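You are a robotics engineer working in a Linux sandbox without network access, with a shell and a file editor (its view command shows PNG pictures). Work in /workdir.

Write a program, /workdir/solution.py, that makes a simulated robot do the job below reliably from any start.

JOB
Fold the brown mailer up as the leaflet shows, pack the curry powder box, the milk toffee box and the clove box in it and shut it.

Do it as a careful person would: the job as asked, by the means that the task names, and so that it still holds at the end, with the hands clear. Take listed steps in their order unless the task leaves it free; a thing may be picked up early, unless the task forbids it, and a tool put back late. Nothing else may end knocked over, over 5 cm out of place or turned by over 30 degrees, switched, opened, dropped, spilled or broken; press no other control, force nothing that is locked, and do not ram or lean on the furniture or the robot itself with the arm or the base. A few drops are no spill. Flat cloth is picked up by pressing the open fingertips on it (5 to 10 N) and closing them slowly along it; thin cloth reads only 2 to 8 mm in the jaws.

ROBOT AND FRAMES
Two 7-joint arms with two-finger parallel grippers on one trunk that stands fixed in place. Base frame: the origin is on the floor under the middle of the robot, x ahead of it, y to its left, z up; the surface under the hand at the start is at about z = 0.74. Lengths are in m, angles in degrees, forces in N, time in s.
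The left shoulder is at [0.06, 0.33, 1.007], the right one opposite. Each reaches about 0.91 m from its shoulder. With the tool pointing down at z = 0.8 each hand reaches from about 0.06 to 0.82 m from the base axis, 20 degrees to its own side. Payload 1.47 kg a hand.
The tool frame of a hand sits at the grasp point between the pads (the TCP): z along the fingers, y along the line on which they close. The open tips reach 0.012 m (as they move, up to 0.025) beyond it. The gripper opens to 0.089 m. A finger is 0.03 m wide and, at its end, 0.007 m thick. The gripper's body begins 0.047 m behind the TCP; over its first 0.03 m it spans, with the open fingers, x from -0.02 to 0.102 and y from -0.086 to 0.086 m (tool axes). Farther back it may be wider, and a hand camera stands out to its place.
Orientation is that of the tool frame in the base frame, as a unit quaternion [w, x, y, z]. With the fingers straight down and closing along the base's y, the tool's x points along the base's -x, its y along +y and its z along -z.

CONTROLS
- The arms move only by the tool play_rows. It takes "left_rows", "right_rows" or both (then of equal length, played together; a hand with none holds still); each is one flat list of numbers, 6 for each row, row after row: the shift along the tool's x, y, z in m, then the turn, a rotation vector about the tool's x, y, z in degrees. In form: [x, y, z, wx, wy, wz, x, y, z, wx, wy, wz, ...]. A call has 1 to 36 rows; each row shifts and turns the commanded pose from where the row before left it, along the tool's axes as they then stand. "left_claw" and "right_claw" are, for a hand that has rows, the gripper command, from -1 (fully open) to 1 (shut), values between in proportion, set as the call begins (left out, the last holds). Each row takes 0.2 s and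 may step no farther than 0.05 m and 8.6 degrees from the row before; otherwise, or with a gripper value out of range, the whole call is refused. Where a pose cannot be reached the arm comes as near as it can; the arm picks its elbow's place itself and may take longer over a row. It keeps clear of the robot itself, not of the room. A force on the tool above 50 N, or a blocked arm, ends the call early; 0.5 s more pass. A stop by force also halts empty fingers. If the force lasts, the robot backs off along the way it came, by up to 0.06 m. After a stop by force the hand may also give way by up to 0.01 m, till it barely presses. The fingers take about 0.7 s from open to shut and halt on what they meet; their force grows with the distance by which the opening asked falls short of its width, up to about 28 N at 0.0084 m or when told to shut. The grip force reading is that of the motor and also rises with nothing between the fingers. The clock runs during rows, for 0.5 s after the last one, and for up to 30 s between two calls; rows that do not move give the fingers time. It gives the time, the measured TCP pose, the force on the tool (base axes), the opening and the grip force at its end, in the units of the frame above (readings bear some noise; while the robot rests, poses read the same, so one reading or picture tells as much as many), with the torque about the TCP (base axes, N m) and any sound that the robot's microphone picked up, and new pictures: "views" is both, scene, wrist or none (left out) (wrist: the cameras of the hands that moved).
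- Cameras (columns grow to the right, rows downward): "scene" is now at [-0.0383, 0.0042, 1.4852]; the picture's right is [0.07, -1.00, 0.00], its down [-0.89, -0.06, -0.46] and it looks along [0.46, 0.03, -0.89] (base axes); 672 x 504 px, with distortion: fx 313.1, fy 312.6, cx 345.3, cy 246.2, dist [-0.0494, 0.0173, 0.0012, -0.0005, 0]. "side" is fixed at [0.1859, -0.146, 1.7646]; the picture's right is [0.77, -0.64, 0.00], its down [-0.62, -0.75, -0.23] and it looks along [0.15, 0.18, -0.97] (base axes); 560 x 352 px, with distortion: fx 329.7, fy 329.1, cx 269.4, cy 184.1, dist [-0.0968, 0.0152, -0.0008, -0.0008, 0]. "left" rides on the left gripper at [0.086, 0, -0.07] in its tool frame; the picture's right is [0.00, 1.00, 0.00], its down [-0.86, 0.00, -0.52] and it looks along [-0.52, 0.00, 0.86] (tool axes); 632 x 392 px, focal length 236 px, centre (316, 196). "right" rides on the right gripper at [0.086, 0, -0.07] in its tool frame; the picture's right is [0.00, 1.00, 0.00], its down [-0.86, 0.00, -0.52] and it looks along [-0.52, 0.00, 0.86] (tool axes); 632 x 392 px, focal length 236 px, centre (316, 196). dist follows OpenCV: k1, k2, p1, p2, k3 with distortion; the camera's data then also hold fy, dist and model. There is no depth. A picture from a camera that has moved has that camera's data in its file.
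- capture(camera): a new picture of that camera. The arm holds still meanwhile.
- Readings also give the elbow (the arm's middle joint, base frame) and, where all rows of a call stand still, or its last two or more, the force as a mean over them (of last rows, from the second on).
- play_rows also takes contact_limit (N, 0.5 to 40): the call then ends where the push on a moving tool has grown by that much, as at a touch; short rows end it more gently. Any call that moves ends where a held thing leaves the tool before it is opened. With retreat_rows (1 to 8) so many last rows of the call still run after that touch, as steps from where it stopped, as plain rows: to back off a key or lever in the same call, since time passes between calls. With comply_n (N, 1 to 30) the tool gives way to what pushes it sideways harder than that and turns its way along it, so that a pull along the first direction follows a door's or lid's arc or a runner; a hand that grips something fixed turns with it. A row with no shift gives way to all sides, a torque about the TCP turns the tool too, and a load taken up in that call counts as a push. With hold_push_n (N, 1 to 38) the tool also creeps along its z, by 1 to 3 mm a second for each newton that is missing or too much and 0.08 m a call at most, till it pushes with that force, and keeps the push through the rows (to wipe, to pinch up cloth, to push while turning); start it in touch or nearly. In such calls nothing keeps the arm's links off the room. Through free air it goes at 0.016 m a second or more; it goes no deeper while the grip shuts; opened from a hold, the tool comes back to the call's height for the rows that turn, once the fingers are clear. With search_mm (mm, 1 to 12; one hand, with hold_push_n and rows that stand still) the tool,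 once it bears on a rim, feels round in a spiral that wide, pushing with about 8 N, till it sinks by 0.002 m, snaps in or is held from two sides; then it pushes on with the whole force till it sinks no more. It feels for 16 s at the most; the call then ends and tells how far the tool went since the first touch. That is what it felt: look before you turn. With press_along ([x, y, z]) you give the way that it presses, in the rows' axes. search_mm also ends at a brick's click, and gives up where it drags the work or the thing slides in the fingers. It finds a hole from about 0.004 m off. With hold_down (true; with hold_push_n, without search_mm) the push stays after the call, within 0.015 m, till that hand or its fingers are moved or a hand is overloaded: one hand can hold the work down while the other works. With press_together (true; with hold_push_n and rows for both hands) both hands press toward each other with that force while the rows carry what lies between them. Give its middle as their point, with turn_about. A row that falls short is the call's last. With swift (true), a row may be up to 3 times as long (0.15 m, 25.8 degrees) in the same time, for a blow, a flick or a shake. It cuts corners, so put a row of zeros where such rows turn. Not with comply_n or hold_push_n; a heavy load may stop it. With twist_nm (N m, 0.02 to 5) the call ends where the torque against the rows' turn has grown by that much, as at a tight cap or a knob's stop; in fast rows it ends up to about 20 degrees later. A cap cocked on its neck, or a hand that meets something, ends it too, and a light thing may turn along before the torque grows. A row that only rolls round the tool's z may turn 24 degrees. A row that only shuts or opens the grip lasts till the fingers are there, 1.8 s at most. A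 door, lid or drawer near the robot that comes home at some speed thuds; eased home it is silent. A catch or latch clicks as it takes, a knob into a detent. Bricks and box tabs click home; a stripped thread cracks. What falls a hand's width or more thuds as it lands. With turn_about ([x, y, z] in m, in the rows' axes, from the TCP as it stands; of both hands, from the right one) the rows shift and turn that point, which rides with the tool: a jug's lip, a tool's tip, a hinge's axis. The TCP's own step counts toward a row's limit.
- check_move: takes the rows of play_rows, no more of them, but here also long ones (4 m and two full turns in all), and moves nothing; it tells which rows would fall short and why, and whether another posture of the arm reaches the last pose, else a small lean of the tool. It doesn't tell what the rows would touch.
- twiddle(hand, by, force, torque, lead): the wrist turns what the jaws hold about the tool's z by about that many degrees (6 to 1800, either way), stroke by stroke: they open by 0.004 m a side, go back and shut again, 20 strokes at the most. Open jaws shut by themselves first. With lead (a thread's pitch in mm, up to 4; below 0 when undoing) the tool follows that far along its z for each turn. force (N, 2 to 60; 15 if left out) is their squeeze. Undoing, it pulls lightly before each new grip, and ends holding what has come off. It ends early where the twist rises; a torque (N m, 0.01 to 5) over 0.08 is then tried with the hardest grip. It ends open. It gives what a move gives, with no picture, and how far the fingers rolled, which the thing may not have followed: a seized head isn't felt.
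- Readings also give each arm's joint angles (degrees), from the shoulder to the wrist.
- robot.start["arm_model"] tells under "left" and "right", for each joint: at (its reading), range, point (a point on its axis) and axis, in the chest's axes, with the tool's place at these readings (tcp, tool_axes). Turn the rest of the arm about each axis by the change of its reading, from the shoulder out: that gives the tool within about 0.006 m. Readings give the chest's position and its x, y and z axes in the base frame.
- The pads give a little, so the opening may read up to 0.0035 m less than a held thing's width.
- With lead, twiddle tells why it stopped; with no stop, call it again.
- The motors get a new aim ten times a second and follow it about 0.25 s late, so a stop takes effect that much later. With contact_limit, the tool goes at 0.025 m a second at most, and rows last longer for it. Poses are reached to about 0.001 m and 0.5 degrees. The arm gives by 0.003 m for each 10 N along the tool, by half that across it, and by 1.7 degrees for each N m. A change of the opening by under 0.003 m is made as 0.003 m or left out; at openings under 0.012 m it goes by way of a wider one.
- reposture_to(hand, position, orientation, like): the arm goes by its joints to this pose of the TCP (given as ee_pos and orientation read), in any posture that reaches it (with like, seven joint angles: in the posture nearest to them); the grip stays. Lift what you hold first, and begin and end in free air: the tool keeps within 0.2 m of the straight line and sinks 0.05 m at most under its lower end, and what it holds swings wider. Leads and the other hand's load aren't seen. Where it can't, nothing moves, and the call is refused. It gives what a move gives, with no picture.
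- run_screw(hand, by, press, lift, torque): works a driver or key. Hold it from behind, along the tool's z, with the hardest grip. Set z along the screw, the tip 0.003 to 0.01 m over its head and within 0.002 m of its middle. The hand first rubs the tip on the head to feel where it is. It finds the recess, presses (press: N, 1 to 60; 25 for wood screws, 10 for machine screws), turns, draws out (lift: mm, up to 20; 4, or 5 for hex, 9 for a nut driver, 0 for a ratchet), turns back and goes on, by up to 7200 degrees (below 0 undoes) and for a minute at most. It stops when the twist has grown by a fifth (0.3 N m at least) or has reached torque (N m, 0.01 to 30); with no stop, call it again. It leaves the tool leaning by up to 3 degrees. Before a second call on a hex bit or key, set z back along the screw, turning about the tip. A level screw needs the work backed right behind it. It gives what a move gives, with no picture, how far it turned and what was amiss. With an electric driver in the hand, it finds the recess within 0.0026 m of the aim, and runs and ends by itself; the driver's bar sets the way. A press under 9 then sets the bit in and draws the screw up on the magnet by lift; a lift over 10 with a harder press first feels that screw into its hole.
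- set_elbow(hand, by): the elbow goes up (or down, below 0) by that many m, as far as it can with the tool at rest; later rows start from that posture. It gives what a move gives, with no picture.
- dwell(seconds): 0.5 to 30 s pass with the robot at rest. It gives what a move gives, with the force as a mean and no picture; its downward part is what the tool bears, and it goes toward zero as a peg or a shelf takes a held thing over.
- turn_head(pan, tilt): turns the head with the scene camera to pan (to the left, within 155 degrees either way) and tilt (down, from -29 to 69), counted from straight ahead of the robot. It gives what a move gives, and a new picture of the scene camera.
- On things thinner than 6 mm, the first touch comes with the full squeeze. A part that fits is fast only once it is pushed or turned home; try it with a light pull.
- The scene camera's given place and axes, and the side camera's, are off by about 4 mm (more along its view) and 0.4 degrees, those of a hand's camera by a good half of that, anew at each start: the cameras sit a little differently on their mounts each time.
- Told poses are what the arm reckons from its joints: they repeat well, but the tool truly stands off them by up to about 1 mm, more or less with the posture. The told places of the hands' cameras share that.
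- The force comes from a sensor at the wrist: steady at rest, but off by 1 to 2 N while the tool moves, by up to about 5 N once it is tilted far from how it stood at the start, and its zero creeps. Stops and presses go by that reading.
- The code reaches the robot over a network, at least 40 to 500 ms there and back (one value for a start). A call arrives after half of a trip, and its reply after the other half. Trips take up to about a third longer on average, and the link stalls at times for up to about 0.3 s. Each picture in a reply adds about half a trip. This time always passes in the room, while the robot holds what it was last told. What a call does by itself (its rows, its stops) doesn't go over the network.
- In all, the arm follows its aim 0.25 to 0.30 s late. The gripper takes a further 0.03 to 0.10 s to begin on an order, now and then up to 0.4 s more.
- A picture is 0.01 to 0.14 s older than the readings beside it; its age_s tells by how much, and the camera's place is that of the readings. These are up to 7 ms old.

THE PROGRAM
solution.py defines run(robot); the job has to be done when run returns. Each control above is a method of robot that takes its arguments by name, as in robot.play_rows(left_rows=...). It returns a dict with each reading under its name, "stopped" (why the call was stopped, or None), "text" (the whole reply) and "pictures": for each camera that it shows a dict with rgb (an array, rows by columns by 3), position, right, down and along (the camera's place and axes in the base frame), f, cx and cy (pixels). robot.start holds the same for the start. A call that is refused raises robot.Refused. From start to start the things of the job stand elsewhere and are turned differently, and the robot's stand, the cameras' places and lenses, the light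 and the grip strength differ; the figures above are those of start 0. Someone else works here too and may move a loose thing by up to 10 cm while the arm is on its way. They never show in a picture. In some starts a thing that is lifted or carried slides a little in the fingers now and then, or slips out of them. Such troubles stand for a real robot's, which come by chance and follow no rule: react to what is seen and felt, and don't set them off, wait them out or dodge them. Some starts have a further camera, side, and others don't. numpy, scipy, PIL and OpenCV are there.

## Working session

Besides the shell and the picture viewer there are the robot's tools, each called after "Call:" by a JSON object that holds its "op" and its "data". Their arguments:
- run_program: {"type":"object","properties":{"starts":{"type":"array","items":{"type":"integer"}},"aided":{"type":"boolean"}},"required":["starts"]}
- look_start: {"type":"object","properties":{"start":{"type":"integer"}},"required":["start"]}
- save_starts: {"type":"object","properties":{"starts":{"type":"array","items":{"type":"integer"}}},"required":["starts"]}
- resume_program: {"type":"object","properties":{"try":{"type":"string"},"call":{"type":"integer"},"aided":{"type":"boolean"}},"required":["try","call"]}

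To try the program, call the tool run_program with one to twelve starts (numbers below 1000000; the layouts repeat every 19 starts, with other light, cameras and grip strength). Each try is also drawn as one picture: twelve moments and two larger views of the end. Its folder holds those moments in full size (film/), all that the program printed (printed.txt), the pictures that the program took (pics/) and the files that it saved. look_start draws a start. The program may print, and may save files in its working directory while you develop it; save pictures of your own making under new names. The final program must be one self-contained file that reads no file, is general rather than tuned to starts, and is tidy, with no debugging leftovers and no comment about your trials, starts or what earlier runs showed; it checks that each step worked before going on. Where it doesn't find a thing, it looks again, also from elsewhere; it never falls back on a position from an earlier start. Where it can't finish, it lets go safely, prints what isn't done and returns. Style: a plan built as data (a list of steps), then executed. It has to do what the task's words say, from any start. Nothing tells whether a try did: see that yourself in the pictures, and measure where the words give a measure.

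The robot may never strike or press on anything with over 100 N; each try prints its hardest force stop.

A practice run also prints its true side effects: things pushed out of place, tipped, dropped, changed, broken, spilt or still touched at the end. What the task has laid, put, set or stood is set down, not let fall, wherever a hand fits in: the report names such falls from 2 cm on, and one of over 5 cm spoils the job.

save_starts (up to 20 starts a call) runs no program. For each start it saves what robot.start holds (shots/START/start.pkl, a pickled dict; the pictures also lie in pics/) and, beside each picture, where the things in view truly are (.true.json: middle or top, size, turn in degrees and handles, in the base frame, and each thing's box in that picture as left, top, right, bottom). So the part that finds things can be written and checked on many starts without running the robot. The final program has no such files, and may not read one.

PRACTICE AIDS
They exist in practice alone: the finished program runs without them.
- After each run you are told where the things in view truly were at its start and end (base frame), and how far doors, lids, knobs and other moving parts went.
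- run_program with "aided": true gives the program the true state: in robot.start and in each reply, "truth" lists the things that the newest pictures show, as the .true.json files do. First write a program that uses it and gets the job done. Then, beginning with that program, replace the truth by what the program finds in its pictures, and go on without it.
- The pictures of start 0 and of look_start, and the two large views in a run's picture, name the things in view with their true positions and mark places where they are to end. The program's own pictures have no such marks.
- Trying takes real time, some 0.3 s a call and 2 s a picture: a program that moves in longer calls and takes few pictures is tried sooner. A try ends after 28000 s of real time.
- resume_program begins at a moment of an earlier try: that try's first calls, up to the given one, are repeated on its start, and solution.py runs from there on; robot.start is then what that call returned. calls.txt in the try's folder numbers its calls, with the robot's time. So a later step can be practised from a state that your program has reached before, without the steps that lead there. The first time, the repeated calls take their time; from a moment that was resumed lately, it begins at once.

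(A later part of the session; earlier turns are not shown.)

```bash
cd /workdir && cat dev/hook.py dev/drive.py tools/r.sh tools/b.sh tools/sub.py; cat src/d_table.py
```

```text
# ---- dev hook
import pickle, sys, time
np.set_printoptions(suppress=True,linewidth=200,precision=1)
LOG=open('log.txt','w')
def log(*a): LOG.write(' '.join(map(str,a))+'\n'); LOG.flush()
SHORT={'back wall':'B','front wall':'F','lid':'Lid','tuck flap':'T'}
def short(n):
    n=n.replace('brown mailer ','')
    if n in SHORT: return SHORT[n]
    w=n.split(); return w[0][0]+{'back ear':'BE','front ear':'FE','outer wall':'O','inner wall':'I','wall top':'Top','lid wing':'W'}[' '.join(w[1:])]
def true_pose(T):
    m=T['brown mailer']; O=np.array(m['centre'][:2])*1000; yaw=m['yaw']+90
    K={'left outer wall':(0,95.8),'right outer wall':(0,-95.8),'back wall':(56.5,0),'front wall':(-56.5,0)}
    a=[(0,0)]; q=[O]
    for k,v in K.items():
        if 'brown mailer '+k in T: a.append(v); q.append(np.array(T['brown mailer '+k]['pivot'][:2])*1000)
    a=np.array(a)@[1,1j]; q=np.array(q)@[1,1j]
    if len(a)>2:
        w=np.degrees(np.angle(np.sum((q-q.mean())*np.conj(a-a.mean())))); yaw=(yaw+w)/2
        o=np.mean(q-a*np.exp(1j*np.radians(yaw))); O=o.real,o.imag
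    return np.array([*O,yaw])
xyz=lambda b:np.array([b.state[k] for k in('x','y','yaw')])
class Spy:
    def __init__(s,r,n=0): s.r=r; s.start=r.start; s.Refused=r.Refused; s.n=n; s.truth={t['name']:t for t in r.start.get('truth',[])}; s.job=None; s.track=[]
    def __getattr__(s,name):
        def call(**k):
            rep=getattr(s.r,name)(**k); s.n+=1
            if rep.get('truth'): s.truth={t['name']:t for t in rep['truth']}
            f=sys._getframe(1); who=[]
            while f and len(who)<2:
                if f.f_code.co_name not in('play','go','push','call','bear_down','rise','dwell','spied','release'): who.append(f'{f.f_code.co_name}')
                f=f.f_back
            if name in('play_rows','dwell') and s.job and k.get('seconds',1):
                A=s.job.arms; old=A.reply; A.reply=rep; fr=s.job.mailer.frame; txt=''
                for h in A.hands.values():
                    if h.name+'_rows' in k or name=='dwell' and np.linalg.norm(h.force(fr))<15 and h.tip(fr)[2]<190:
                        e=h.measured()-h.aim; txt+=f" {h.name[0]}{h.tip(fr)} F{h.force(fr)}"
                        if h.name+'_claw' in k: txt+=f' g{h.opening():.1f}'
                        J=np.array(rep[h.name+'_joint angles'])
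                        if not rep['stopped'] and 'hold_push_n' not in k and (np.linalg.norm(e[:3])>7 or np.linalg.norm(e[3:])>2.5) and name!='dwell' and sys._getframe(4).f_code.co_name not in('rise','release'): txt+=f" ERR{np.round(e).astype(int)} J{np.round(J).astype(int)}"
                        s.track.append((s.n,who[0],h.name,h.measured(),h.opening(),J,np.array(rep[h.name+'_elbow']),xyz(s.job.mailer)))
                    elif np.linalg.norm(h.force(fr))>6: txt+=f" ({h.force(fr)[2]:.0f})"
                A.reply=old; st=rep['stopped']
                log(s.n,who[0],' '.join(txt.replace('[ ','[').split()).replace('[ ','['),('TOUCH' if 'as much as' in st else 'HELD' if 'held thing' in st else 'STOP '+st[:90]) if st else '',rep.get('heard') or '')
            for c,p in (rep.get('pictures') or {}).items():
                pickle.dump(dict(p={k:v for k,v in p.items() if k!='rgb'},truth=s.truth,who=who,state=s.job.mailer.state if s.job else None),open(f'cap_{s.n:03d}_{c}.pkl','wb'))
            return rep
        return call
    def angles(s): return ' '.join(f"{short(n)}={t['now']+0:.0f}" for n,t in sorted(s.truth.items()) if 'now' in t and 'mailer' in n and abs(t['now'])>1)
    def error(s,b): return xyz(b)-true_pose(s.truth) if 'brown mailer' in s.truth else None
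import base64, zlib, traceback
RESUME=None; UNTIL=99
#RESUME_HERE
_locate=Job.locate; _fitted=Job.fitted; _best=Table.best_place; _gauge=Job.gauge; _paths=Arms.paths; _choose=choose_grasp
def print(*a): log('!!',*[str(x)[:170] for x in a], '@',SPY.n, ' '.join(f'{f.name}:{f.lineno}' for f in traceback.extract_tb(sys.exc_info()[2])[1:5]))
def fitted(self,*a):
    f=_fitted(self,*a); self.lastfit=f; return f
Job.fitted=fitted
def spied(self,hand,doubtful=()):
    try: r=_locate(self,hand,doubtful)
    finally:
        f=self.lastfit; log('   >>',self.robot.n,hand.name[0],f.body.place,'err',self.robot.error(f.body),'sup %.2f'%f.support,np.array([f.doubt[k] for k in('x','y','yaw')]),self.robot.angles())
    return r
Job.locate=spied
def gauge(self,views,choices):
    _gauge(self,views,choices); log('   GAUGE',{k:self.mailer.state[k] for k in choices[0]},self.robot.angles())
Job.gauge=gauge
def best(self,now,needs,fp,boxes):
    g=_best(self,now,needs,fp,boxes); p=np.array([now if g is None else g]); br=self.box_room(boxes)
    log('   PLACE',now,'->',g,'crowding',self.crowding(p,fp,br),self.crowding(p,needs.zones,br),'depth',self.depth(p)); return g
Table.best_place=best
def choose_grasp(job,name):
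    h=_choose(job,name); t=job.robot.truth.get(name); b=job.boxes[name]
    log('   GRASP',name,np.array(h),b.place,'err',t and np.array([*(b.place[:2]-1000*np.array(t['centre'][:2])),wrapped(b.place[2]-t['yaw'],180)])); return h
def paths(goals,*a):
    r=_paths(goals,*a)
    for h,p in r.items(): SPY.rows.append((SPY.step,SPY.n,h.name,np.array(p),max(h.gap,h.opening()),xyz(SPY.job.mailer)))
    return r
Arms.paths=staticmethod(paths)
def snapshot(job):
    t=job.table and dict(job.table.__dict__,grid=job.table.grid[[0,-1]][:,[0,-1]].mean((0,1)),room={k:np.packbits(v<0) for k,v in job.table.room.items()})
    return dict(state=job.mailer.state,table=t,boxes={k:(b.state,box_size(b)) for k,b in job.boxes.items()},packed=job.packed,head=job.head.__dict__,hands={s:(h.camera.__dict__,h.aim,h.gap) for s,h in job.hands.items()})
def restore(job,d):
    job.mailer.state=d['state']; job.packed=d['packed']; job.head.__dict__=d['head']
    if d['table']:
        T=job.table=Table.__new__(Table); T.__dict__=d['table']; T.grid=level_grid(T.grid,600,T.CELL); n=len(T.grid)
        T.room={k:T.distances(np.unpackbits(v)[:n*n].reshape(n,n)>0) for k,v in T.room.items()}
    for k,(st,q) in d['boxes'].items():
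        b=Body({"box":Panel(None,(0,0),0,mirrored([(-q[0]/2,q[1]/2),(q[0]/2,q[1]/2)]))},q[2],0); b.state=st; job.boxes[k]=b
    for s,(c,aim,gap) in d['hands'].items(): h=job.hands[s]; h.camera.__dict__=c; h.aim=aim; h.gap=gap; h.resync()
def run(robot):
    global SPY
    SPY=robot=Spy(robot); job=Job(robot); robot.job=job; robot.rows=[]; first=0
    if RESUME:
        d=pickle.loads(zlib.decompress(base64.b64decode(RESUME))); restore(job,d); first=d['step']; robot.n=d['n']
    try:
        for i,step in list(enumerate(PLAN))[first:UNTIL]:
            open(f'state_{i:02d}.z','wb').write(zlib.compress(pickle.dumps(snapshot(job)|dict(step=i,n=robot.n)))); robot.step=i
            log('==',i,step.name,'n',robot.n,'t %.0f'%job.arms.reply['t'])
            if not carry_out(job,step): log('== GAVE UP',robot.angles()); break
        else: log('== END',robot.angles())
    except Exception as e:
        log('== FAILED',traceback.format_exc()[-700:]); robot.capture(camera='scene'); log(robot.angles())
    pickle.dump(robot.track,open('track.pkl','wb')); pickle.dump(robot.rows,open('rows.pkl','wb'))
# usage: r.sh run start step [until] : build solution.py that resumes at this step of that run
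cd /workdir; python3 - "$@" <<'PY'
import sys,glob,base64,zlib,pickle,os,re
run=[r for r in glob.glob(f'runs/{int(sys.argv[1]):03d}_*') if re.search(r'start%s(\D|$)'%sys.argv[2],r)][0]; z=open(f'{run}/state_{int(sys.argv[3]):02d}.z','rb').read()
src=''.join(open(f).read() for f in sorted(glob.glob('src/*.py'))+['dev/hook.py','dev/drive.py'])
until=sys.argv[4] if len(sys.argv)>4 else '99'
src=src.replace('#RESUME_HERE',f"RESUME='{base64.b64encode(z).decode()}'; UNTIL={until}")
open('solution.py','w').write(src); compile(src,'s','exec')
print('try',os.path.basename(run),'call',pickle.loads(zlib.decompress(z))['n'],len(z))
PY
cd /workdir; cat src/*.py "$@" > solution.py; python3 -m py_compile solution.py
def sub(f,*pairs):
    s=open('/workdir/src/'+f).read()
    for a,b in zip(pairs[::2],pairs[1::2]):
        assert s.count(a)==1,(f,a,s.count(a)); s=s.replace(a,b)
    open('/workdir/src/'+f,'w').write(s)
def cut(f,a,b,new=''):
    s=open('/workdir/src/'+f).read(); assert s.count(a)==1,(a,s.count(a)); i=s.index(a); j=s.index(b,i+1) if b else len(s)
    open('/workdir/src/'+f,'w').write(s[:i]+new+s[j:])
# ---------------------------------------------------------------- room on the table

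# A patch of the mailer's frame that must be free from this height up.
Zone = namedtuple("Zone", "u v height")
# A point of the mailer's frame that must lie between these distances from the shoulder on that side.
Reach = namedtuple("Reach", "side u v least most")
# What a piece of work needs; depth is how far the floor's middle lies behind the table's edge.
Needs = namedtuple("Needs", "depth zones reaches")
SHOULDERS = {LEFT: 60 + 330j, RIGHT: 60 - 330j}
# Where both arms work well on the mailer (x, y, yaw), and the cost that is borne rather than move it.
HANDY_PLACE, HANDY_SPAN, STAYING_WORTH = np.array([395, 150, 0]), np.array([50, 70, 10]), 15


def carried(places, points):
    """For each place (x, y, yaw) of the mailer, where its points (u, v) lie, as complex numbers."""
    return (places[:, :1] + 1j * places[:, 1:2]
            + np.exp(1j * np.radians(places[:, 2:])) * (points[:, 0] + 1j * points[:, 1]))


class Table:
    """How much room there is on the table at several heights, and where its front edge runs."""
    CELL = 5
    HEIGHTS = (3, 35, 65, 100, 150)

    def __init__(self, views, mailer, boxes):
        self.grid = level_grid(mailer.frame.origin + [100, 0, 0], 600, self.CELL)
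        bare = [self.bare(view) for view in views]
        self.edge = self.front_edge(self.seen(views, bare, 0), mailer.frame.origin)
        for view, image in zip(views, bare):
            for body, grow in [(mailer, 5)] + [(box, 13) for box in boxes]:
                image += cv2.dilate(view.silhouette(body), np.ones((grow, grow))) * (view.lit > 0.5)
        free, self.room = self.depth(self.grid) < 12, {}
        for height in self.HEIGHTS:
            free = free | self.seen(views, bare, height)
            self.room[height] = self.distances(ndimage.binary_opening(~free, np.ones((2, 2))))

    @staticmethod
    def bare(view):
        alike = (abs(cv2.blur(view.warmth, (3, 3))) < 0.08) & (abs(cv2.blur(view.green, (3, 3))) < 0.05)
        alike[int(0.87 * view.shape[0]):] = False
        return ndimage.binary_opening(alike & (view.light > -0.9), np.ones((5, 5))).astype(np.float32)

    def seen(self, views, images, height):
        """Where one of the views looks through the point at this height on to bare table."""
        return np.any([sample(image, view.project(self.grid + [0, 0, height])) > 0.9
                       for view, image in zip(views, images)], 0)

    def front_edge(self, bare, near):
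        """Slope and offset of the edge's x over y."""
        bare = ndimage.binary_opening(bare, np.ones((5, 5)))
        x, y = (self.grid[1:][bare[1:] & ~bare[:-1]][:, :2] - [self.CELL / 2, 0]).T
        usable = (abs(x - near[0] + 150) < 150) & (abs(y - near[1]) < 400)
        x, y = x[usable], y[usable]
        if len(x) < 10:
            raise Snag("the table's edge is not to be seen")
        lines = [(slope, offset) for slope in np.arange(-0.3, 0.3, 0.01) for offset in np.unique((x - slope * y) // 3 * 3)]
        slope, offset = max(lines, key=lambda line: np.sum(abs(x - np.polyval(line, y)) < 5))
        close = abs(x - slope * y - offset) < 8
        return np.polyfit(y[close], x[close], 1)

    def depth(self, points):
        """How far the points lie behind the front edge."""
        return points[..., 0] - np.polyval(self.edge, points[..., 1])

    def distances(self, taken):
        return self.CELL * (ndimage.distance_transform_edt(~taken) - ndimage.distance_transform_edt(taken))

    def box_room(self, boxes):
        taken = np.zeros(self.grid.shape[:2], bool)
        taken[0, 0] = True
        for box in boxes:
            half = np.max(box.panels["box"].outline, 0)
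            taken |= np.all(abs(box.frame.from_base(self.grid)[..., :2]) < half, -1)
        return self.distances(taken)

    def least(self, room, places, points):
        """For each place of the mailer, the least room at any of the points that go with it."""
        spots = carried(places, points)
        cells = [np.clip(np.round((part - start) / self.CELL).astype(int), 0, size - 1)
                 for part, start, size in zip((spots.real, spots.imag), self.grid[0, 0], room.shape)]
        return room[tuple(cells)].min(1)

    def crowding(self, places, zones, box_room):
        """For each place of the mailer, a cost for zones that come near fixed things or the boxes."""
        cost = np.zeros(len(places))
        for zone in zones:
            points = np.array([(u, v) for u in np.linspace(*zone.u, int(np.ptp(zone.u) / 14) + 2)
                               for v in np.linspace(*zone.v, int(np.ptp(zone.v) / 14) + 2)])
            on_rim = np.isin(points[:, 0], zone.u) | np.isin(points[:, 1], zone.v)
            points = np.concatenate([points[on_rim], points[~on_rim][::3]])
            room = self.least(self.room[zone.height], places, points)
            cost += np.maximum(22 - room, 0) ** 2 / 4 + 10 * np.maximum(8 - room, 0) ** 2
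            if zone.height == self.HEIGHTS[0]:
                room = self.least(box_room, places, points)
                cost += np.maximum(22 - room, 0) ** 2 / 8 + np.maximum(8 - room, 0) ** 2
        return cost

    def best_place(self, now, needs, footprint, boxes):
        """The place (x, y, yaw) to which the mailer should be drawn for a piece of work, or None if it may stay."""
        box_room = self.box_room(boxes)
        steps = np.mgrid[-160:161:8, -160:161:8, -24:25:4].reshape(3, -1).T
        places = np.vstack([now, steps + [now[0], now[1], 0]])
        cost = np.sum((np.maximum(abs(places - HANDY_PLACE) - HANDY_SPAN, 0) / [5, 5, 1]) ** 2, 1)
        cost += np.sum(((places - HANDY_PLACE) / [40, 60, 4]) ** 2, 1)
        cost += np.maximum(needs.depth - self.depth(places), 0) ** 2
        for reach in needs.reaches:
            distance = abs(carried(places, np.array([[reach.u, reach.v]]))[:, 0] - SHOULDERS[reach.side])
            cost += (distance - np.clip(distance, reach.least, reach.most)) ** 2
        cost += self.crowding(places, footprint + needs.zones, box_room)
        cost[0] -= STAYING_WORTH
        best = np.argsort(cost)[:1500]
        on_way = [self.crowding(now + share * (places[best] - now), footprint, box_room) for share in (0.2, 0.4, 0.6, 0.8)]
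        cost = cost[best] + np.maximum(np.max(on_way, 0) - self.crowding(places[:1], footprint, box_room), 0) / 2
        choice = best[cost.argmin()]
        return places[choice] if choice else None
```

```bash
cd /workdir && for s in 6 14 15 16 17 18; do echo "--- $s"; grep -h "^!!" runs/057_start$s/log.txt | cut -c1-190; done; ls runs/057_start14 | head -20; ls start0/pics; ls shots | head -30
```

```text
--- 6
!! shut the lid: it found no way there; nothing moved @ 553 shut_lid:1474 perch:745 reposture:475 call:511
!! making room to shut the lid: stopped in row 5 (left hand): the force on the tool changed by as much as was asked; the commanded pose now lies on the row's line, as far al @ 582 make_room:
!! making room to shut the lid: stopped in row 5 (left hand): the force on the tool changed by as much as was asked; the commanded pose now lies on the row's line, as far al @ 644 make_room:
!! shut the lid: the left hand did not get where it was sent @ 669 shut_lid:1465 play:578
--- 14
!! making room to shut the lid: stopped in row 5 (left hand): the force on the tool changed by as much as was asked; the commanded pose now lies on the row's line, as far al @ 612 make_room:
!! making room to shut the lid: the left hand did not get where it was sent @ 663 make_room:1002 grip_side_wall:1141 go:452 play:578
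!! shut the lid: the left hand did not get where it was sent @ 683 shut_lid:1461 go:452 play:578
--- 15
--- 16
!! making room to fold the left wing in: stopped in row 6 (left hand): the force on the tool changed by as much as was asked; the commanded pose now lies on the row's line,  @ 476 make_room:
!! making room to fold the right wing in: stopped in row 6 (left hand): the force on the tool changed by as much as was asked; the commanded pose now lies on the row's line, @ 521 make_room:
!! making room to fold the flap: stopped in row 6 (left hand): the force on the tool changed by as much as was asked; the commanded pose now lies on the row's line, as far a @ 563 make_room:
!! making room to shut the lid: stopped in row 6 (left hand): the force on the tool changed by as much as was asked; the commanded pose now lies on the row's line, as far al @ 614 make_room:
!! making room to shut the lid: stopped in row 6 (left hand): the force on the tool changed by as much as was asked; the commanded pose now lies on the row's line, as far al @ 674 make_room:
!! making room to shut the lid: the left hand did not get where it was sent @ 724 make_room:1002 grip_side_wall:1142 go:452 play:578
!! shut the lid: the left hand did not get where it was sent @ 747 shut_lid:1465 play:578
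--- 17
!! fold the right ears in: stopped in row 3 (left hand): the force on the tool passed its limit at 53 N (the readings are from after the stop); the commanded pose is now the @ 146 fold_ears:
!! making room to fold the left wing in: stopped in row 6 (left hand): the force on the tool changed by as much as was asked; the commanded pose now lies on the row's line,  @ 451 make_room:
!! making room to fold the right wing in: stopped in row 6 (left hand): the force on the tool changed by as much as was asked; the commanded pose now lies on the row's line, @ 496 make_room:
!! making room to fold the flap: stopped in row 6 (left hand): the force on the tool changed by as much as was asked; the commanded pose now lies on the row's line, as far a @ 538 make_room:
!! making room to shut the lid: stopped in row 6 (left hand): the force on the tool changed by as much as was asked; the commanded pose now lies on the row's line, as far al @ 589 make_room:
!! checking after: shut the lid: the mailer is not to be seen @ 635 lid_shut:1541 look:809 search:774
!! making room to shut the lid: the mailer is not to be seen @ 647 make_room:995 look:809 search:774
!! shut the lid: the mailer is not to be seen @ 659 shut_lid:1444 look:809 search:774
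!! checking after: shut the lid: the mailer is not to be seen @ 671 lid_shut:1541 look:809 search:774
!! making room to shut the lid: the mailer is not to be seen @ 683 make_room:995 look:809 search:774
!! shut the lid: the mailer is not to be seen @ 695 shut_lid:1444 look:809 search:774
!! checking after: shut the lid: the mailer is not to be seen @ 707 lid_shut:1541 look:809 search:774
--- 18
!! making room to fold the right wing in: stopped in row 6 (left hand): the force on the tool changed by as much as was asked; the commanded pose now lies on the row's line, @ 451 make_room:
!! making room to fold the flap: stopped in row 6 (left hand): the force on the tool changed by as much as was asked; the commanded pose now lies on the row's line, as far a @ 494 make_room:
!! making room to shut the lid: stopped in row 6 (left hand): the force on the tool changed by as much as was asked; the commanded pose now lies on the row's line, as far al @ 547 make_room:
!! making room to shut the lid: stopped in row 6 (left hand): the force on the tool changed by as much as was asked; the commanded pose now lies on the row's line, as far al @ 598 make_room:
!! making room to shut the lid: stopped in row 5 (left hand): the force on the tool changed by as much as was asked; the commanded pose now lies on the row's line, as far al @ 649 make_room:
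!! shut the lid: the left hand did not get where it was sent @ 675 shut_lid:1467 go:452 play:578
calls.txt
cap_001_scene.pkl
cap_005_left.pkl
cap_010_left.pkl
cap_012_left.pkl
cap_014_left.pkl
cap_017_right.pkl
cap_019_right.pkl
cap_021_right.pkl
cap_027_right.pkl
cap_036_right.pkl
cap_065_right.pkl
cap_070_right.pkl
cap_081_right.pkl
cap_082_right.pkl
cap_090_left.pkl
cap_123_right.pkl
cap_124_right.pkl
cap_135_right.pkl
cap_137_left.pkl
000_left.json
000_left.png
000_right.json
000_right.png
000_scene.json
000_scene.png
000_side.json
000_side.png
0
1
10
11
12
13
14
15
16
17
18
2
3
4
5
6
7
8
9
```

```bash
cd /workdir && awk '/^== 13/{f=1} f' runs/057_start15/log.txt | cut -c1-170 | head -50; cat tools/simall.py
```

```text
== 13 shut the lid n 607 t 1384
608 perch r[-19.5 -149.2 269.9] F[0.7 -0.8 -0.8] g0.0  
609 perch r[-20.3 -149. 200.1] F[0.9 -1.3 -0.5]  
   >> 610 r [358.9  76.6   3.7] err [ 0.9 -1.2 -0.1] sup 0.96 [0.2 0.3 0.2] F=90 lW=84 lTop=84 rBE=90 rFE=90 rI=95 rW=84 rO=90 rTop=84 T=61
   PLACE [358.9  76.6   3.7] -> None crowding [0.] [0.] depth [164.]
   >> 611 r [358.9  76.6   3.7] err [ 0.8 -1.2 -0.1] sup 0.97 [0.2 0.3 0.2] F=90 lW=84 lTop=84 rBE=90 rFE=90 rI=95 rW=84 rO=90 rTop=84 T=61
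612 perch l[-21. 149.9 270.7] F[1. 0. 0.8] g0.0  
613 perch l[-21.4 149.5 200.5] F[0.8 -0.5 1. ]  
   >> 614 l [358.   76.    3.7] err [-0.  -1.6 -0.1] sup 0.94 [0.2 0.7 0.2] lFE=90 lI=95 lW=84 lO=90 lTop=84 rI=95 rW=84 rO=90 rTop=84 T=61
615 shut_lid r[125. -52.5 237.4] F[0.6 -1.4 -1.2] g0.0  
616 shut_lid r[92.5 5.9 122.5] F[0.6 -1.3 -1.2]  
617 shut_lid r[74.1 6.3 122.4] F[1.1 -1.5 -1.1]  
618 shut_lid l[16.3 -7. 217. ] F[0.8 -0.4 0.9] g0.0  
619 shut_lid l[7.3 -6.9 197.1] F[0.8 -1.2 1.5]  
620 shut_lid l[0. -6.8 170.9] F[0.3 -0. 2.5]  
621 shut_lid l[-28.9 -6.5 154.2] F[1.5 -0.5 3.4] r[55. 6.3 119.7] F[0.6 -1.3 -1.2]  
622 shut_lid l[-48.9 -7.1 128. ] F[0.2 -0.2 3.4] r[39.7 6.4 114.3] F[3.8 -1.4 2.2]  
623 shut_lid l[-59.6 -7.1 95.9] F[-1.9 -1.2 0.6] r[25.2 6.4 101.9] F[2.9 -2.5 4.8]  
624 shut_lid l[-62.8 -6.9 67. ] F[-1.5 -0.2 0.9] r[16.1 6.9 86.2] F[1.4 -1.8 4.3]  
625 shut_lid l[-81.1 -6.8 71.1] F[0.6 -0.3 0.4]  
626 perch l[-19. 149.9 201.5] F[0.9 -0.5 1. ] g0.0  
627 perch l[-19.2 149.7 200.3] F[0.7 -0.5 1. ]  
628 shut_lid r[-6.9 6.4 66.1] F[3.1 -1.3 4.9]  
629 shut_lid r[-6.8 6.6 65.3] F[-0.3 -4.4 11.7]  
630 shut_lid r[-6.7 6.7 65.3] F[-0.4 -4.5 12.5]  
631 shut_lid r[-8.6 5.8 73.6] F[0.8 -1.2 -1. ]  
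632 shut_lid r[-8. 5.6 193.8] F[0.8 -1.4 -1.2]  
633 perch r[-19.8 -148.6 198.3] F[0.9 -1.2 -0.6] g0.0  
634 perch r[-17. -270.1 320.6] F[0.7 -0.9 -1. ]  
636 perch r[-19.7 -149.6 200.7] F[1. -1.1 -0.7]  
637 perch l[-19.3 150.1 270.3] F[1. 0. 1.] g0.0  
   >> 638 l [343.7  77.4   4.7] err [ 0.5 -0.7 -0.2] sup 0.95 [0.3 0.7 0.2] B=91 F=89 lTop=84 Lid=91 rBE=90 rFE=90 rI=94 rW=89 rO=90 rTop=85 T=88
639 perch r[-19. -150.3 271.2] F[1. -1.3 -0.3] g0.0  
   >> 640 r [344.   76.6   4.5] err [ 0.7 -1.7 -0.2] sup 0.97 [0.3 0.4 0.2] lBE=90 lFE=90 lI=95 lW=89 lO=90 lTop=84 rFE=90 rI=94 rW=89 rO=90 rTop=85
   GAUGE {'lid': 90, 'flap': 90, 'left wing': 90, 'right wing': 90} lBE=90 lFE=90 lI=95 lW=89 lO=90 lTop=84 rFE=90 rI=94 rW=89 rO=90 rTop=85
== END lBE=90 lFE=90 lI=95 lW=89 lO=90 lTop=84 rFE=90 rI=94 rW=89 rO=90 rTop=85
"""Whole plan in the arm model, postures as the program sets them."""
import sys
src=open('tools/simarm.py').read(); exec(src[:src.index("if __name__")].replace('EASY_JOINTS','None'))
Job.seek_box=lambda s,n:s.look(s.right)
def mkbox(name,x,y,yaw):
    k=BOXES[name]; b=Body({"box":Panel(None,(0,0),0,mirrored([(-k.length/2,k.width/2),(k.length/2,k.width/2)]))},k.height,740); return b.moved((x,y,yaw))
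def simall(place,steps,boxes=None):
    global find_box
    robot=Mock(); job=Job(robot); job.mailer=job.mailer.moved(place); out={}
    job.boxes={n:mkbox(n,*b) for n,b in zip(BOXES,boxes or [])}; find_box=lambda n,*a:job.boxes[n]
    job.stand_aside()
    for i in steps:
        job.note(FOLDS.get(i,FOLDS[3]))
        if i>6: job.note({f'{s} {p}':90 for s in('left','right') for p in('wall','ridge','lining')})
        if i>12: job.note({'flap':64})
        for hand,e in zip((job.left,job.right),PLAN[i].elbows): hand.posture=POSTURES[hand.side][e]
        robot.rec=[]; robot.rep=0; PLAN[i].act[0](job,*PLAN[i].act[1:])
        if i<7 or i>9: PLAN[i].check[0](job,*PLAN[i].check[1:])
        else:
            h=job.right; job.look(h); h.go(Stance(h,job.frame,180)(0,-150,200),Stance(h,job.frame,180,(-16,0))(5,0,170)); job.perch(h)
        out[i]=(robot.rec,robot.rep)
    return out
if __name__=='__main__':
    for place,boxes in (((385,160,0),[(524,-62,18),(406,-136,9),(547,-166,-154)]),((410,110,5),[(294,-196,-86),(381,-247,159),(592,-241,134)]),((400,200,-8),[(385,-202,40),(482,-196,100),(242,-149,80)])):
        print('##',place)
        for i,(rec,rep) in simall(place,range(1,14),boxes).items(): print(i,rep,verdict(rec,'left'),'/',verdict(rec,'right'),'step %.0f'%max(r[5] for r in rec))
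```

```bash
cd /workdir && awk '/^== 10/{f=1} f' runs/057_start16/log.txt | cut -c1-170 | head -24; grep -n "Kind\|BOXES" -A4 src/b_vision.py | head -40; for s in 6 14 15 16 17 18; do echo "--- $s"; grep -h "PLACE" runs/057_start$s/log.txt | cut -c1-120 | awk '{$1=$1};1' | cut -c7-90 | tr '\n' ';' | sed 's/crowding//g; s/depth//g'; echo; done
```

```text
== 10 fold the left wing in n 472 t 1027
   >> 473 r [404.4 209.9   1.3] err [ 0.4 -1.1  0.2] sup 0.96 [0.2 0.3 0.2] lFE=90 lI=93 lO=90 lTop=86 rI=97 rO=90 rTop=82
   PLACE [404.4 209.9   1.3] -> [420.4 185.9 -12. ] crowding [0.] [36.] depth [224.9]
   >> 474 l [404.9 210.7   1.6] err [ 0.9 -0.3  0.5] sup 0.92 [0.2 0.3 0.2] lFE=90 lI=93 lO=90 lTop=86 rI=97 rO=90 rTop=82
475 grip_side_wall l[-11.2 93.2 79. ] F[0. 0.3 -0.1] g29.9  
476 grip_side_wall l[-10.8 92.3 25.1] F[-0.7 0.3 1.2] TOUCH 
!! making room to fold the left wing in: stopped in row 6 (left hand): the force on the tool changed by as much as was asked; the commanded pose now lies on the row's lin
477 let_go r[-20.8 -151. 199.6] F[0.2 1. -0.6] g0.0  
478 let_go r[-21.1 -150.7 270. ] F[0. 0.7 -0.6]  
479 let_go r[-21.1 -151.2 277.8] F[0.2 0.5 -0.4]  
480 perch r[-19.9 -149.7 277.8] F[0.3 0.4 -0.3] g0.0  
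481 perch r[-19.3 -150.3 269.5] F[0.3 0.7 0. ]  
482 let_go l[-10.8 92.3 25.2] F[-0.5 0.4 0.9] g29.9  
483 let_go l[-22.8 92.9 94. ] F[-0.5 0.3 -0.4]  
484 let_go l[-23.7 91.6 270.3] F[-0.5 0.5 -0.2]  
485 perch l[-19.6 151. 270.5] F[-0.5 0.3 -0.1] g0.0  
   >> 486 r [404.6 209.4   1.3] err [ 0.6 -1.6  0.2] sup 0.98 [0.3 0.4 0.2] lI=93 lO=90 lTop=86 rFE=90 rI=97 rO=90 rTop=82
487 perch r[-19.4 -150.3 269.9] F[0.4 0.9 -0.4] g0.0  
488 perch r[-20.8 -149.6 199.2] F[-0.1 1.1 -0.5]  
   >> 489 r [404.6 209.9   1.4] err [ 0.7 -1.1  0.3] sup 0.97 [0.2 0.3 0.2] F=89 lTop=86 rBE=90 rFE=90 rI=97 rO=90 rTop=82
490 perch l[-19.9 151.4 270.4] F[-0.3 0.2 -0.4] g0.0  
491 perch l[-19.5 150.9 200.1] F[-0.5 0.3 -0.2]  
492 fold_wing r[14.1 -92.8 265.8] F[0.2 1.4 -0.1] g63.9  
493 fold_wing r[48.5 -36.5 267. ] F[0.3 0.8 -0.2] g64.4  
190:Kind = namedtuple("Kind", "length width height hue pale full shaded")
191:BOXES = {
192:    "curry powder box": Kind(85, 40, 20, 14, 0.27, 0.8, ((1.25, 0.25), (9, 9))),
193:    "milk toffee box": Kind(80, 42, 18, -44, 0.17, 0.33, ((0.3, -9), (0.85, -0.18))),
194:    "clove box": Kind(72, 36, 18, 70, 0.09, 0.25, ((0.1, 0.25), (0.6, 9))),
195-}
196-
197-
198-def box_colour(name, view, mailer):
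--
200:    kind = BOXES[name]
201-    along = view.warmth * cos(kind.hue) + view.green * sin(kind.hue)
202-    across = view.green * cos(kind.hue) - view.warmth * sin(kind.hue)
203-    alike = (abs(across) < 0.07 + 0.14 * along) & (view.light > -1.6)
204-    full = ndimage.binary_opening(alike & (along > kind.full), np.ones((2, 2)))
--
211:    kind, cell, tinted = BOXES[name], 2, box_colour(name, view, mailer)
212-    labels, _ = ndimage.label(cv2.dilate(tinted.astype(np.uint8), np.ones((3, 3))))
213-    blobs = np.zeros(view.shape, np.float32)
214-    for index in np.flatnonzero(np.bincount(labels[tinted], minlength=1) > 25):
215-        pixels = np.argwhere(tinted & (labels == index))[:, ::-1].astype(np.int32)
--- 6
[378. 197.7 -8. ] -> [290. 213.7 -4. ]  [0.] [12.2]  [92.7];[284.8 215.1 -3. ] -> [372.8 167.1 -12. ]  [45.1] [15.7]  [175.8];[370.7 166.8 -12.4] -> [370.7 166.8 -12. ]  [28.7] [10.1]  [173.7];[371.3 168.2 -12.1] -> [379.3 168.2 4. ]  [0.] [0.2]  [182.3];[381.5 170. 3.7] -> [389.5 194. 0. ]  [0.] [0.]  [192.3];[389.6 194.1 -0.3] -> None  [0.] [6.1]  [192.4];[389.8 194.2 -0.1] -> None  [0.] [4.8]  [192.6];[389.7 194.4 -0.2] -> None  [0.] [0.]  [192.5];[389.5 194.4 -0.4] -> [397.5 162.4 0. ]  [0.] [0.]  [200.5];[397.1 163.9 -1. ] -> None  [0.] [0.]  [200.1];[397.8 163.2 -1. ] -> None  [0.] [0.]  [200.8];[399. 166.2 -1. ] -> None  [0.] [0.]  [202.];[317.9 171.9 -5.4] -> [397.9 163.9 0. ]  [0.] [0.]  [200.9];[254.3 180.6 -12.6] -> [398.3 164.6 0. ]  [0.] [0.]  [201.3];
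--- 14
[421.9 272.4 7. ] -> [341.9 240.4 0. ]  [0.5] [0.]  [93.1];[337.4 241. 1.7] -> [345.4 233. -12. ]  [18.] [12.2]  [96.7];[342.2 233.9 -11.2] -> [374.2 225.9 -12. ]  [18.] [14.2]  [125.4];[374.3 228.9 -11.8] -> [390.3 236.9 0. ]  [2.] [0.]  [141.6];[391.6 240.4 -0.1] -> [431.6 248.4 -8. ]  [4.8] [7.7]  [182.8];[434.4 247.3 -7.7] -> [386.4 199.3 0. ]  [0.] [0.]  [137.7];[387. 199.2 0.4] -> None  [0.] [0.]  [138.2];[387.3 197.2 0.6] -> None  [0.] [0.]  [138.5];[387.1 197.3 0.5] -> [395.1 205.3 0. ]  [0.] [13.2]  [146.4];[394.7 203.5 -0.1] -> None  [0.] [13.2]  [145.9];[394.4 203. -0.5] -> None  [0.] [13.2]  [145.7];[395.3 207.1 -0.4] -> None  [0.] [13.2]  [146.5];[311.8 209.5 -1.5] -> [399.8 201.5 0. ]  [0.] [24.5]  [151.];[248. 213.4 -5.7] -> [400. 205.4 0. ]  [0.] [24.5]  [151.2];
--- 15
[382.3 87.2 21.6] -> [294.3 159.2 -8. ]  [0.] [36.]  [98.9];[292.2 160.9 -7.1] -> [292.2 152.9 -8. ]  [0.] [36.]  [96.8];[289.2 154.6 -7.2] -> [409.2 58.6 -8. ]  [0.] [12.2]  [214.5];[408.6 57.2 -7.6] -> None  [0.] [12.2]  [213.8];[409.9 57.5 -7.3] -> [369.9 81.5 4. ]  [0.] [0.]  [175.];[369.3 82.9 4.1] -> [393.3 146.9 0. ]  [0.] [0.]  [198.];[392.9 143. 0.1] -> None  [0.] [0.]  [197.5];[392.7 143.1 -0.1] -> None  [0.] [0.]  [197.4];[392.8 141.6 0.4] -> None  [0.] [0.]  [197.5];[392.4 141.5 0.2] -> [360.4 77.5 4. ]  [0.] [0.]  [165.5];[359.3 76.5 4. ] -> None  [0.] [0.]  [164.4];[358. 75.4 3.8] -> None  [0.] [0.]  [163.1];[358.9 76.6 3.7] -> None  [0.] [0.]  [164.];
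--- 16
[396.3 179.5 23.8] -> [300.3 227.5 0. ]  [0.] [12.2]  [104.9];[295.4 229.5 1.7] -> [455.4 149.5 4. ]  [2.] [18.4]  [259.8];[453.7 148.4 4.6] -> None  [2.] [30.2]  [258.1];[456.1 150.4 4.7] -> [392.1 190.4 8. ]  [0.] [0.5]  [196.6];[394.8 194.9 8.4] -> [402.8 210.9 0. ]  [0.] [0.2]  [207.3];[404.3 210.5 1.3] -> None  [0.] [0.]  [208.9];[404.9 210.9 1. ] -> None  [0.] [0.]  [209.4];[404.7 209.9 1.5] -> None  [0.] [0.]  [209.2];[404.4 209.9 1.3] -> [420.4 185.9 -12. ]  [0.] [36.]  [224.9];[403.4 209.9 1.1] -> [419.4 177.9 -12. ]  [0.] [13.2]  [223.9];[403.8 209.3 1.6] -> [419.8 177.3 -12. ]  [0.] [13.2]  [224.3];[405.4 212.2 1.5] -> [413.4 148.2 4. ]  [0.] [48.2]  [217.9];[325.7 211.1 -2.1] -> [397.7 147.1 4. ]  [0.] [48.2]  [202.1];[261.2 220.5 -10.7] -> [413.2 148.5 4. ]  [0.] [48.2]  [217.7];
--- 17
[437.7 140.7 21.2] -> [373.7 220.7 0. ]  [0.] [0.]  [78.5];[371.7 221.3 0.7] -> [387.7 181.3 0. ]  [0.] [0.]  [92.8];[389. 179.2 -0.1] -> None  [0.] [0.]  [94.1];[392.1 177.2 -0.1] -> None  [0.] [1.]  [97.2];[393.8 177.9 0.2] -> None  [0.] [0.]  [98.8];[399. 181. -0.] -> [391. 221. 0.]  [0.] [0.]  [95.9];[391.4 221.4 -0.6] -> None  [0.] [0.]  [96.2];[390.3 221.6 -0.6] -> None  [0.] [0.]  [95.2];[391.2 221.4 -0.7] -> None  [0.] [0.]  [96.];[390.3 221.1 -0.8] -> [398.3 165.1 0. ]  [0.] [0.]  [103.4];[390.4 222.3 -0.8] -> [398.4 166.3 0. ]  [0.] [0.]  [103.5];[389.9 222.7 -1.2] -> [397.9 166.7 0. ]  [0.] [0.]  [103.];[391.3 225. -1.3] -> [391.3 161. 0. ]  [0.] [0.]  [96.5];
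--- 18
[387.1 180.3 -4.1] -> [299.1 188.3 -4. ]  [0.] [36.]  [102.];[293.5 190.3 -2.3] -> [381.5 190.3 0. ]  [0.] [0.]  [184.4];[381.5 188.5 -0.2] -> None  [0.5] [0.]  [184.4];[382.2 189.3 -0. ] -> None  [0.5] [1.]  [185.1];[386.8 194. -0.3] -> [394.8 234. 0. ]  [0.] [0.]  [197.3];[397.9 233.3 -0.4] -> None  [0.] [0.]  [200.4];[398.1 233.2 -0.5] -> None  [0.] [0.]  [200.6];[398.2 233. -0.3] -> None  [0.] [0.]  [200.7];[397.8 233.2 -0.4] -> [405.8 225.2 -16. ]  [0.] [174.5]  [208.4];[407.1 225.7 -16. ] -> [415.1 169.7 20. ]  [0.] [72.5]  [218.2];[407.1 226.9 -16.4] -> [407.1 218.9 -16. ]  [0.] [100.3]  [209.7];[407.7 228.2 -16.6] -> [407.7 220.2 -16. ]  [0.] [100.3]  [210.3];[329.7 254.6 -19.5] -> [409.7 174.6 20. ]  [0.] [24.5]  [212.7];[269.7 283.8 -29.8] -> [405.7 219.8 -16. ]  [0.] [100.3]  [208.4];
```

```bash
cd /workdir && cat tools/simarm.py; cat tools/kin.py; cat tools/scan2.py | head -40
```

```text
"""Runs the steps' moves through a model of the arms (least joint motion), for many places of the mailer."""
import sys,os,pickle,zlib; os.chdir('/workdir'); sys.path.insert(0,'tools')
import kin
exec(open('tools/caps.py').read())
S=pickle.load(open('shots/9/start.pkl','rb'))
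def nearest(A,pose,like,q0=None):
    best=None
    for seed in (np.array(like,float),)+(() if q0 is None else (q0,)):
        q=A.ik(seed,pose,it=25)
        for _ in range(25): nv=A.null(q); q=A.ik(q+nv*np.clip(nv@(like-q),-10,10)*.7,pose,it=2)
        if np.linalg.norm(A.fk(q)[0]*1000-pose[:3])<3 and (best is None or np.linalg.norm(q-like)<np.linalg.norm(best-like)): best=q
    return best
def topose(p,R):
    up=-R[:,2]; lean=up[:2]/max(np.hypot(*up[:2]),1e-9)*np.degrees(np.arccos(np.clip(up[2],-1,1))); L=attitude(0,*lean).T@R
    return np.array([*p*1000,np.degrees(np.arctan2(-L[1,0],L[0,0])),*lean])
class Mock:
    class Refused(Exception): pass
    def __init__(s): s.start=dict(S); s.r=dict(S); s.rec=[]; s.q={h:np.array(S[h+'_joint angles'],float) for h in('left','right')}; s.rep=0
    def set(s,h,q,pose):
        s.q[h]=q; s.r=dict(s.r); s.r[h+'_joint angles']=q; s.r[h+'_ee_pos']=pose[:3]/1000; s.r[h+'_orientation']=np.roll(Rotation.from_matrix(attitude(*pose[3:])).as_quat(),1); s.r[h+'_elbow']=kin.ARM[h].fk(q)[3][3]
    def play_rows(s,**k):
        r=s.r=dict(s.r); r['stopped']=None; f=sys._getframe(1)
        while f.f_code.co_name in('call','play','go','push','bear_down','rise','release'): f=f.f_back
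        for h in('left','right'):
            if h+'_rows' not in k: continue
            A=kin.ARM[h]; q=s.q[h]; p=np.array(r[h+'_ee_pos']); R=Rotation.from_quat(np.roll(r[h+'_orientation'],-1))
            for row in np.reshape(k[h+'_rows'],(-1,6)):
                if not row.any(): continue
                p=p+R.apply(row[:3]); R=R*Rotation.from_rotvec(row[3:],degrees=True); pose=topose(p,R.as_matrix()); q0=q
                q=A.ik(q,pose,it=2,damp=.01); P,Q,_,pts=A.fk(q); err=np.linalg.norm(P-p)*1000
                if err>.5: q=A.ik(q,pose,it=6,damp=.01); P,Q,_,pts=A.fk(q); err=np.linalg.norm(P-p)*1000
                s.rec.append((f.f_code.co_name,f.f_lineno,h,q,err,abs(q-q0).max(),pts[3],pts[5]))
            s.q[h]=r[h+'_joint angles']=q; r[h+'_ee_pos']=p; r[h+'_orientation']=np.roll(R.as_quat(),1); r[h+'_elbow']=A.fk(q)[3][3]
            if h+'_claw' in k: r[h+'_finger_gap']=np.interp(k[h+'_claw'],[-1,0,.6,1],[88.9,44.5,17.5,0])/1000
        if k.get('contact_limit',9)<=3: r['stopped']='as much as'
        return r
    def dwell(s,**k): return s.r
    def pose(s,h): return topose(np.array(s.r[h+'_ee_pos']),Rotation.from_quat(np.roll(s.r[h+'_orientation'],-1)).as_matrix())
    def set_elbow(s,hand,by):
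        A=kin.ARM[hand]; q=s.q[hand]; pose=s.pose(hand); z=A.fk(q)[3][3][2]; goal=z+by
        for _ in range(60):
            nv=A.null(q); c=[A.ik(q+k*3*nv,pose,it=1) for k in(-1,1)]; e=[abs(A.fk(x)[3][3][2]-goal) for x in c]
            if min(e)>=abs(A.fk(q)[3][3][2]-goal)-2e-4: break
            q=c[int(np.argmin(e))]
        s.set(hand,q,pose); return s.r
    def reposture_to(s,hand,position,orientation,like):
        pose=topose(np.array(position),Rotation.from_quat(np.roll(orientation,-1)).as_matrix()); s.set(hand,nearest(kin.ARM[hand],pose,np.array(like,float),s.q[hand]),pose); s.rep+=1; return s.r
def grasp(hand,least,most,*poses):
    hand.go(*poses,gap=0,rest=5); hand.arms.reply[hand.name+'_finger_gap']=(least+most)/2000
Job.locate=lambda s,h,d=():(None,0); Job.view=lambda s,h:None; Job.gauge=lambda s,v,c:s.note(c[0]); Job.update_boxes=lambda s,v:list(BOXES)
FOLDS={1:{},2:{'front wall':84},3:{'front wall':84,'back wall':84}}
def sim(place,steps,likes=None):
    robot=Mock(); job=Job(robot); job.mailer=job.mailer.moved(place).changed(FOLDS.get(steps[0],FOLDS[3])); out={}
    if steps[0]>6: job.note({f'{s} {p}':90 for s in('left','right') for p in('wall','ridge','lining')})
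    if steps[0]>12: job.note({'flap':64})
    for hand in job.hands.values():
        pose=job.perch_pose(hand); like=np.array((likes or {}).get(hand.name,EASY_JOINTS),float); robot.set(hand.name,nearest(kin.ARM[hand.name],pose,like),pose); job.arms.reply=robot.r; hand.aim=pose; hand.gap=0
    for i in steps:
        robot.rec=[]; PLAN[i].act[0](job,*PLAN[i].act[1:])
        if i<7 or i>9: PLAN[i].check[0](job,*PLAN[i].check[1:])
        out[i]=robot.rec
    return out
def verdict(rec,h):
    R=[r for r in rec if r[2]==h]
    if not R: return '.'
    Q=np.array([r[3] for r in R]); err=np.array([r[4] for r in R]); lim=kin.ARM[h].lim; m=np.minimum(Q-lim[:,0],lim[:,1]-Q); m[:,3]=np.minimum(Q[:,3]-5,165-Q[:,3])+8
    t=''
    if err.max()>3: r=R[err.argmax()]; t+=f'E{err.max():.0f}@{r[1]} '
    for j in np.flatnonzero(m.min(0)<8): k=m[:,j].argmin(); t+=f'J{j+1}={Q[k,j]:.0f}@{R[k][1]} '
    if Q[:,5].min()<10: t+=f'w{Q[:,5].min():.0f}@{R[Q[:,5].argmin()][1]}'
    return t.strip() or '.'
if __name__=='__main__':
    for i in map(int,sys.argv[1].split(',')):
        print('==',i,PLAN[i].name)
        for y in(110,170,230,280):
            print(y,' | '.join((lambda r:verdict(r,'left')+' / '+verdict(r,'right'))(sim((x,y,0),[i])[i]) for x in(310,350,390,430)))
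import pickle,numpy as np
from scipy.spatial.transform import Rotation as Rot
S0=pickle.load(open('/workdir/shots/9/start.pkl','rb'))
def attitude(az,lu,lv): return Rot.from_rotvec([-lv,lu,0],degrees=True).as_matrix()@Rot.from_euler('z',az,degrees=True).as_matrix()@np.diag([1.,-1,-1])
def rot(a,t):
    K=np.array([[0,-a[2],a[1]],[a[2],0,-a[0]],[-a[1],a[0],0]]); return np.eye(3)+np.sin(t)*K+(1-np.cos(t))*K@K
class Arm:
    def __init__(s,h):
        m=S0['arm_model'][h]; s.at=np.array(m['at'],float); s.P=np.array(m['point'])+[0,0,1.007]; s.A=np.array(m['axis'],float); s.A/=np.linalg.norm(s.A,axis=1)[:,None]
        s.tcp=np.array(m['tcp'])+[0,0,1.007]; R=np.array(m['tool_axes']).T; u,_,v=np.linalg.svd(R); s.R=u@v; s.lim=np.array(m['range'])
    def fk(s,q):
        R=np.eye(3); t=np.zeros(3); A=np.zeros((7,3)); P=np.zeros((7,3))
        for i in range(7):
            A[i]=R@s.A[i]; P[i]=R@s.P[i]+t; Q=rot(s.A[i],np.radians(q[i]-s.at[i])); t=t+R@(s.P[i]-Q@s.P[i]); R=R@Q
        p=R@s.tcp+t
        return p,R@s.R,np.vstack([np.cross(A,p-P).T,A.T]),P
    def ik(s,q,pose,W=np.ones(7),it=4,damp=1e-3):
        g=pose[:3]/1000; G=attitude(*pose[3:]); q=q.copy()
        for _ in range(it):
            p,R,J,_=s.fk(q); e=np.r_[g-p,Rot.from_matrix(G@R.T).as_rotvec()]
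            d=W*(J.T@np.linalg.solve((J*W)@J.T+damp**2*np.eye(6),e)); q=np.clip(q+np.degrees(d)/max(1,abs(d).max()/.4),*s.lim.T)
        return q
    def null(s,q): return np.linalg.svd(s.fk(q)[2])[2][-1]
ARM={h:Arm(h) for h in('left','right')}
import sys
src=open('tools/scan.py').read(); exec(src[:src.index("if __name__=='__main__':\n  places")])
for i in map(int,sys.argv[1].split(',')):
    print('==',i,PLAN[i].name,'left J4 max (cand 4; cand 5) / right J4 min; x=330,360,390,420')
    for y in(80,130,180,230):
        t=''
        for x in(330,360,390,420):
            r=sim((x,y,0),[i],{'left':CAND['left'][4],'right':CAND['right'][4 if i==11 else 0]})[i]; r5=sim((x,y,0),[i],{'left':CAND['left'][5],'right':CAND['right'][4 if i==11 else 0]})[i]
            f=lambda r,h:np.array([a[3] for a in r if a[2]==h]); e=lambda r,h:'X' if max(a[4] for a in r if a[2]==h)>3 else ' '
            t+=f" | {f(r,'left')[:,3].max():.0f}{e(r,'left')}{f(r5,'left')[:,3].max():.0f}{e(r5,'left')}/{f(r,'right')[:,3].min():3.0f}{e(r,'right')}"
        print(f'{y:3d}',t)
```

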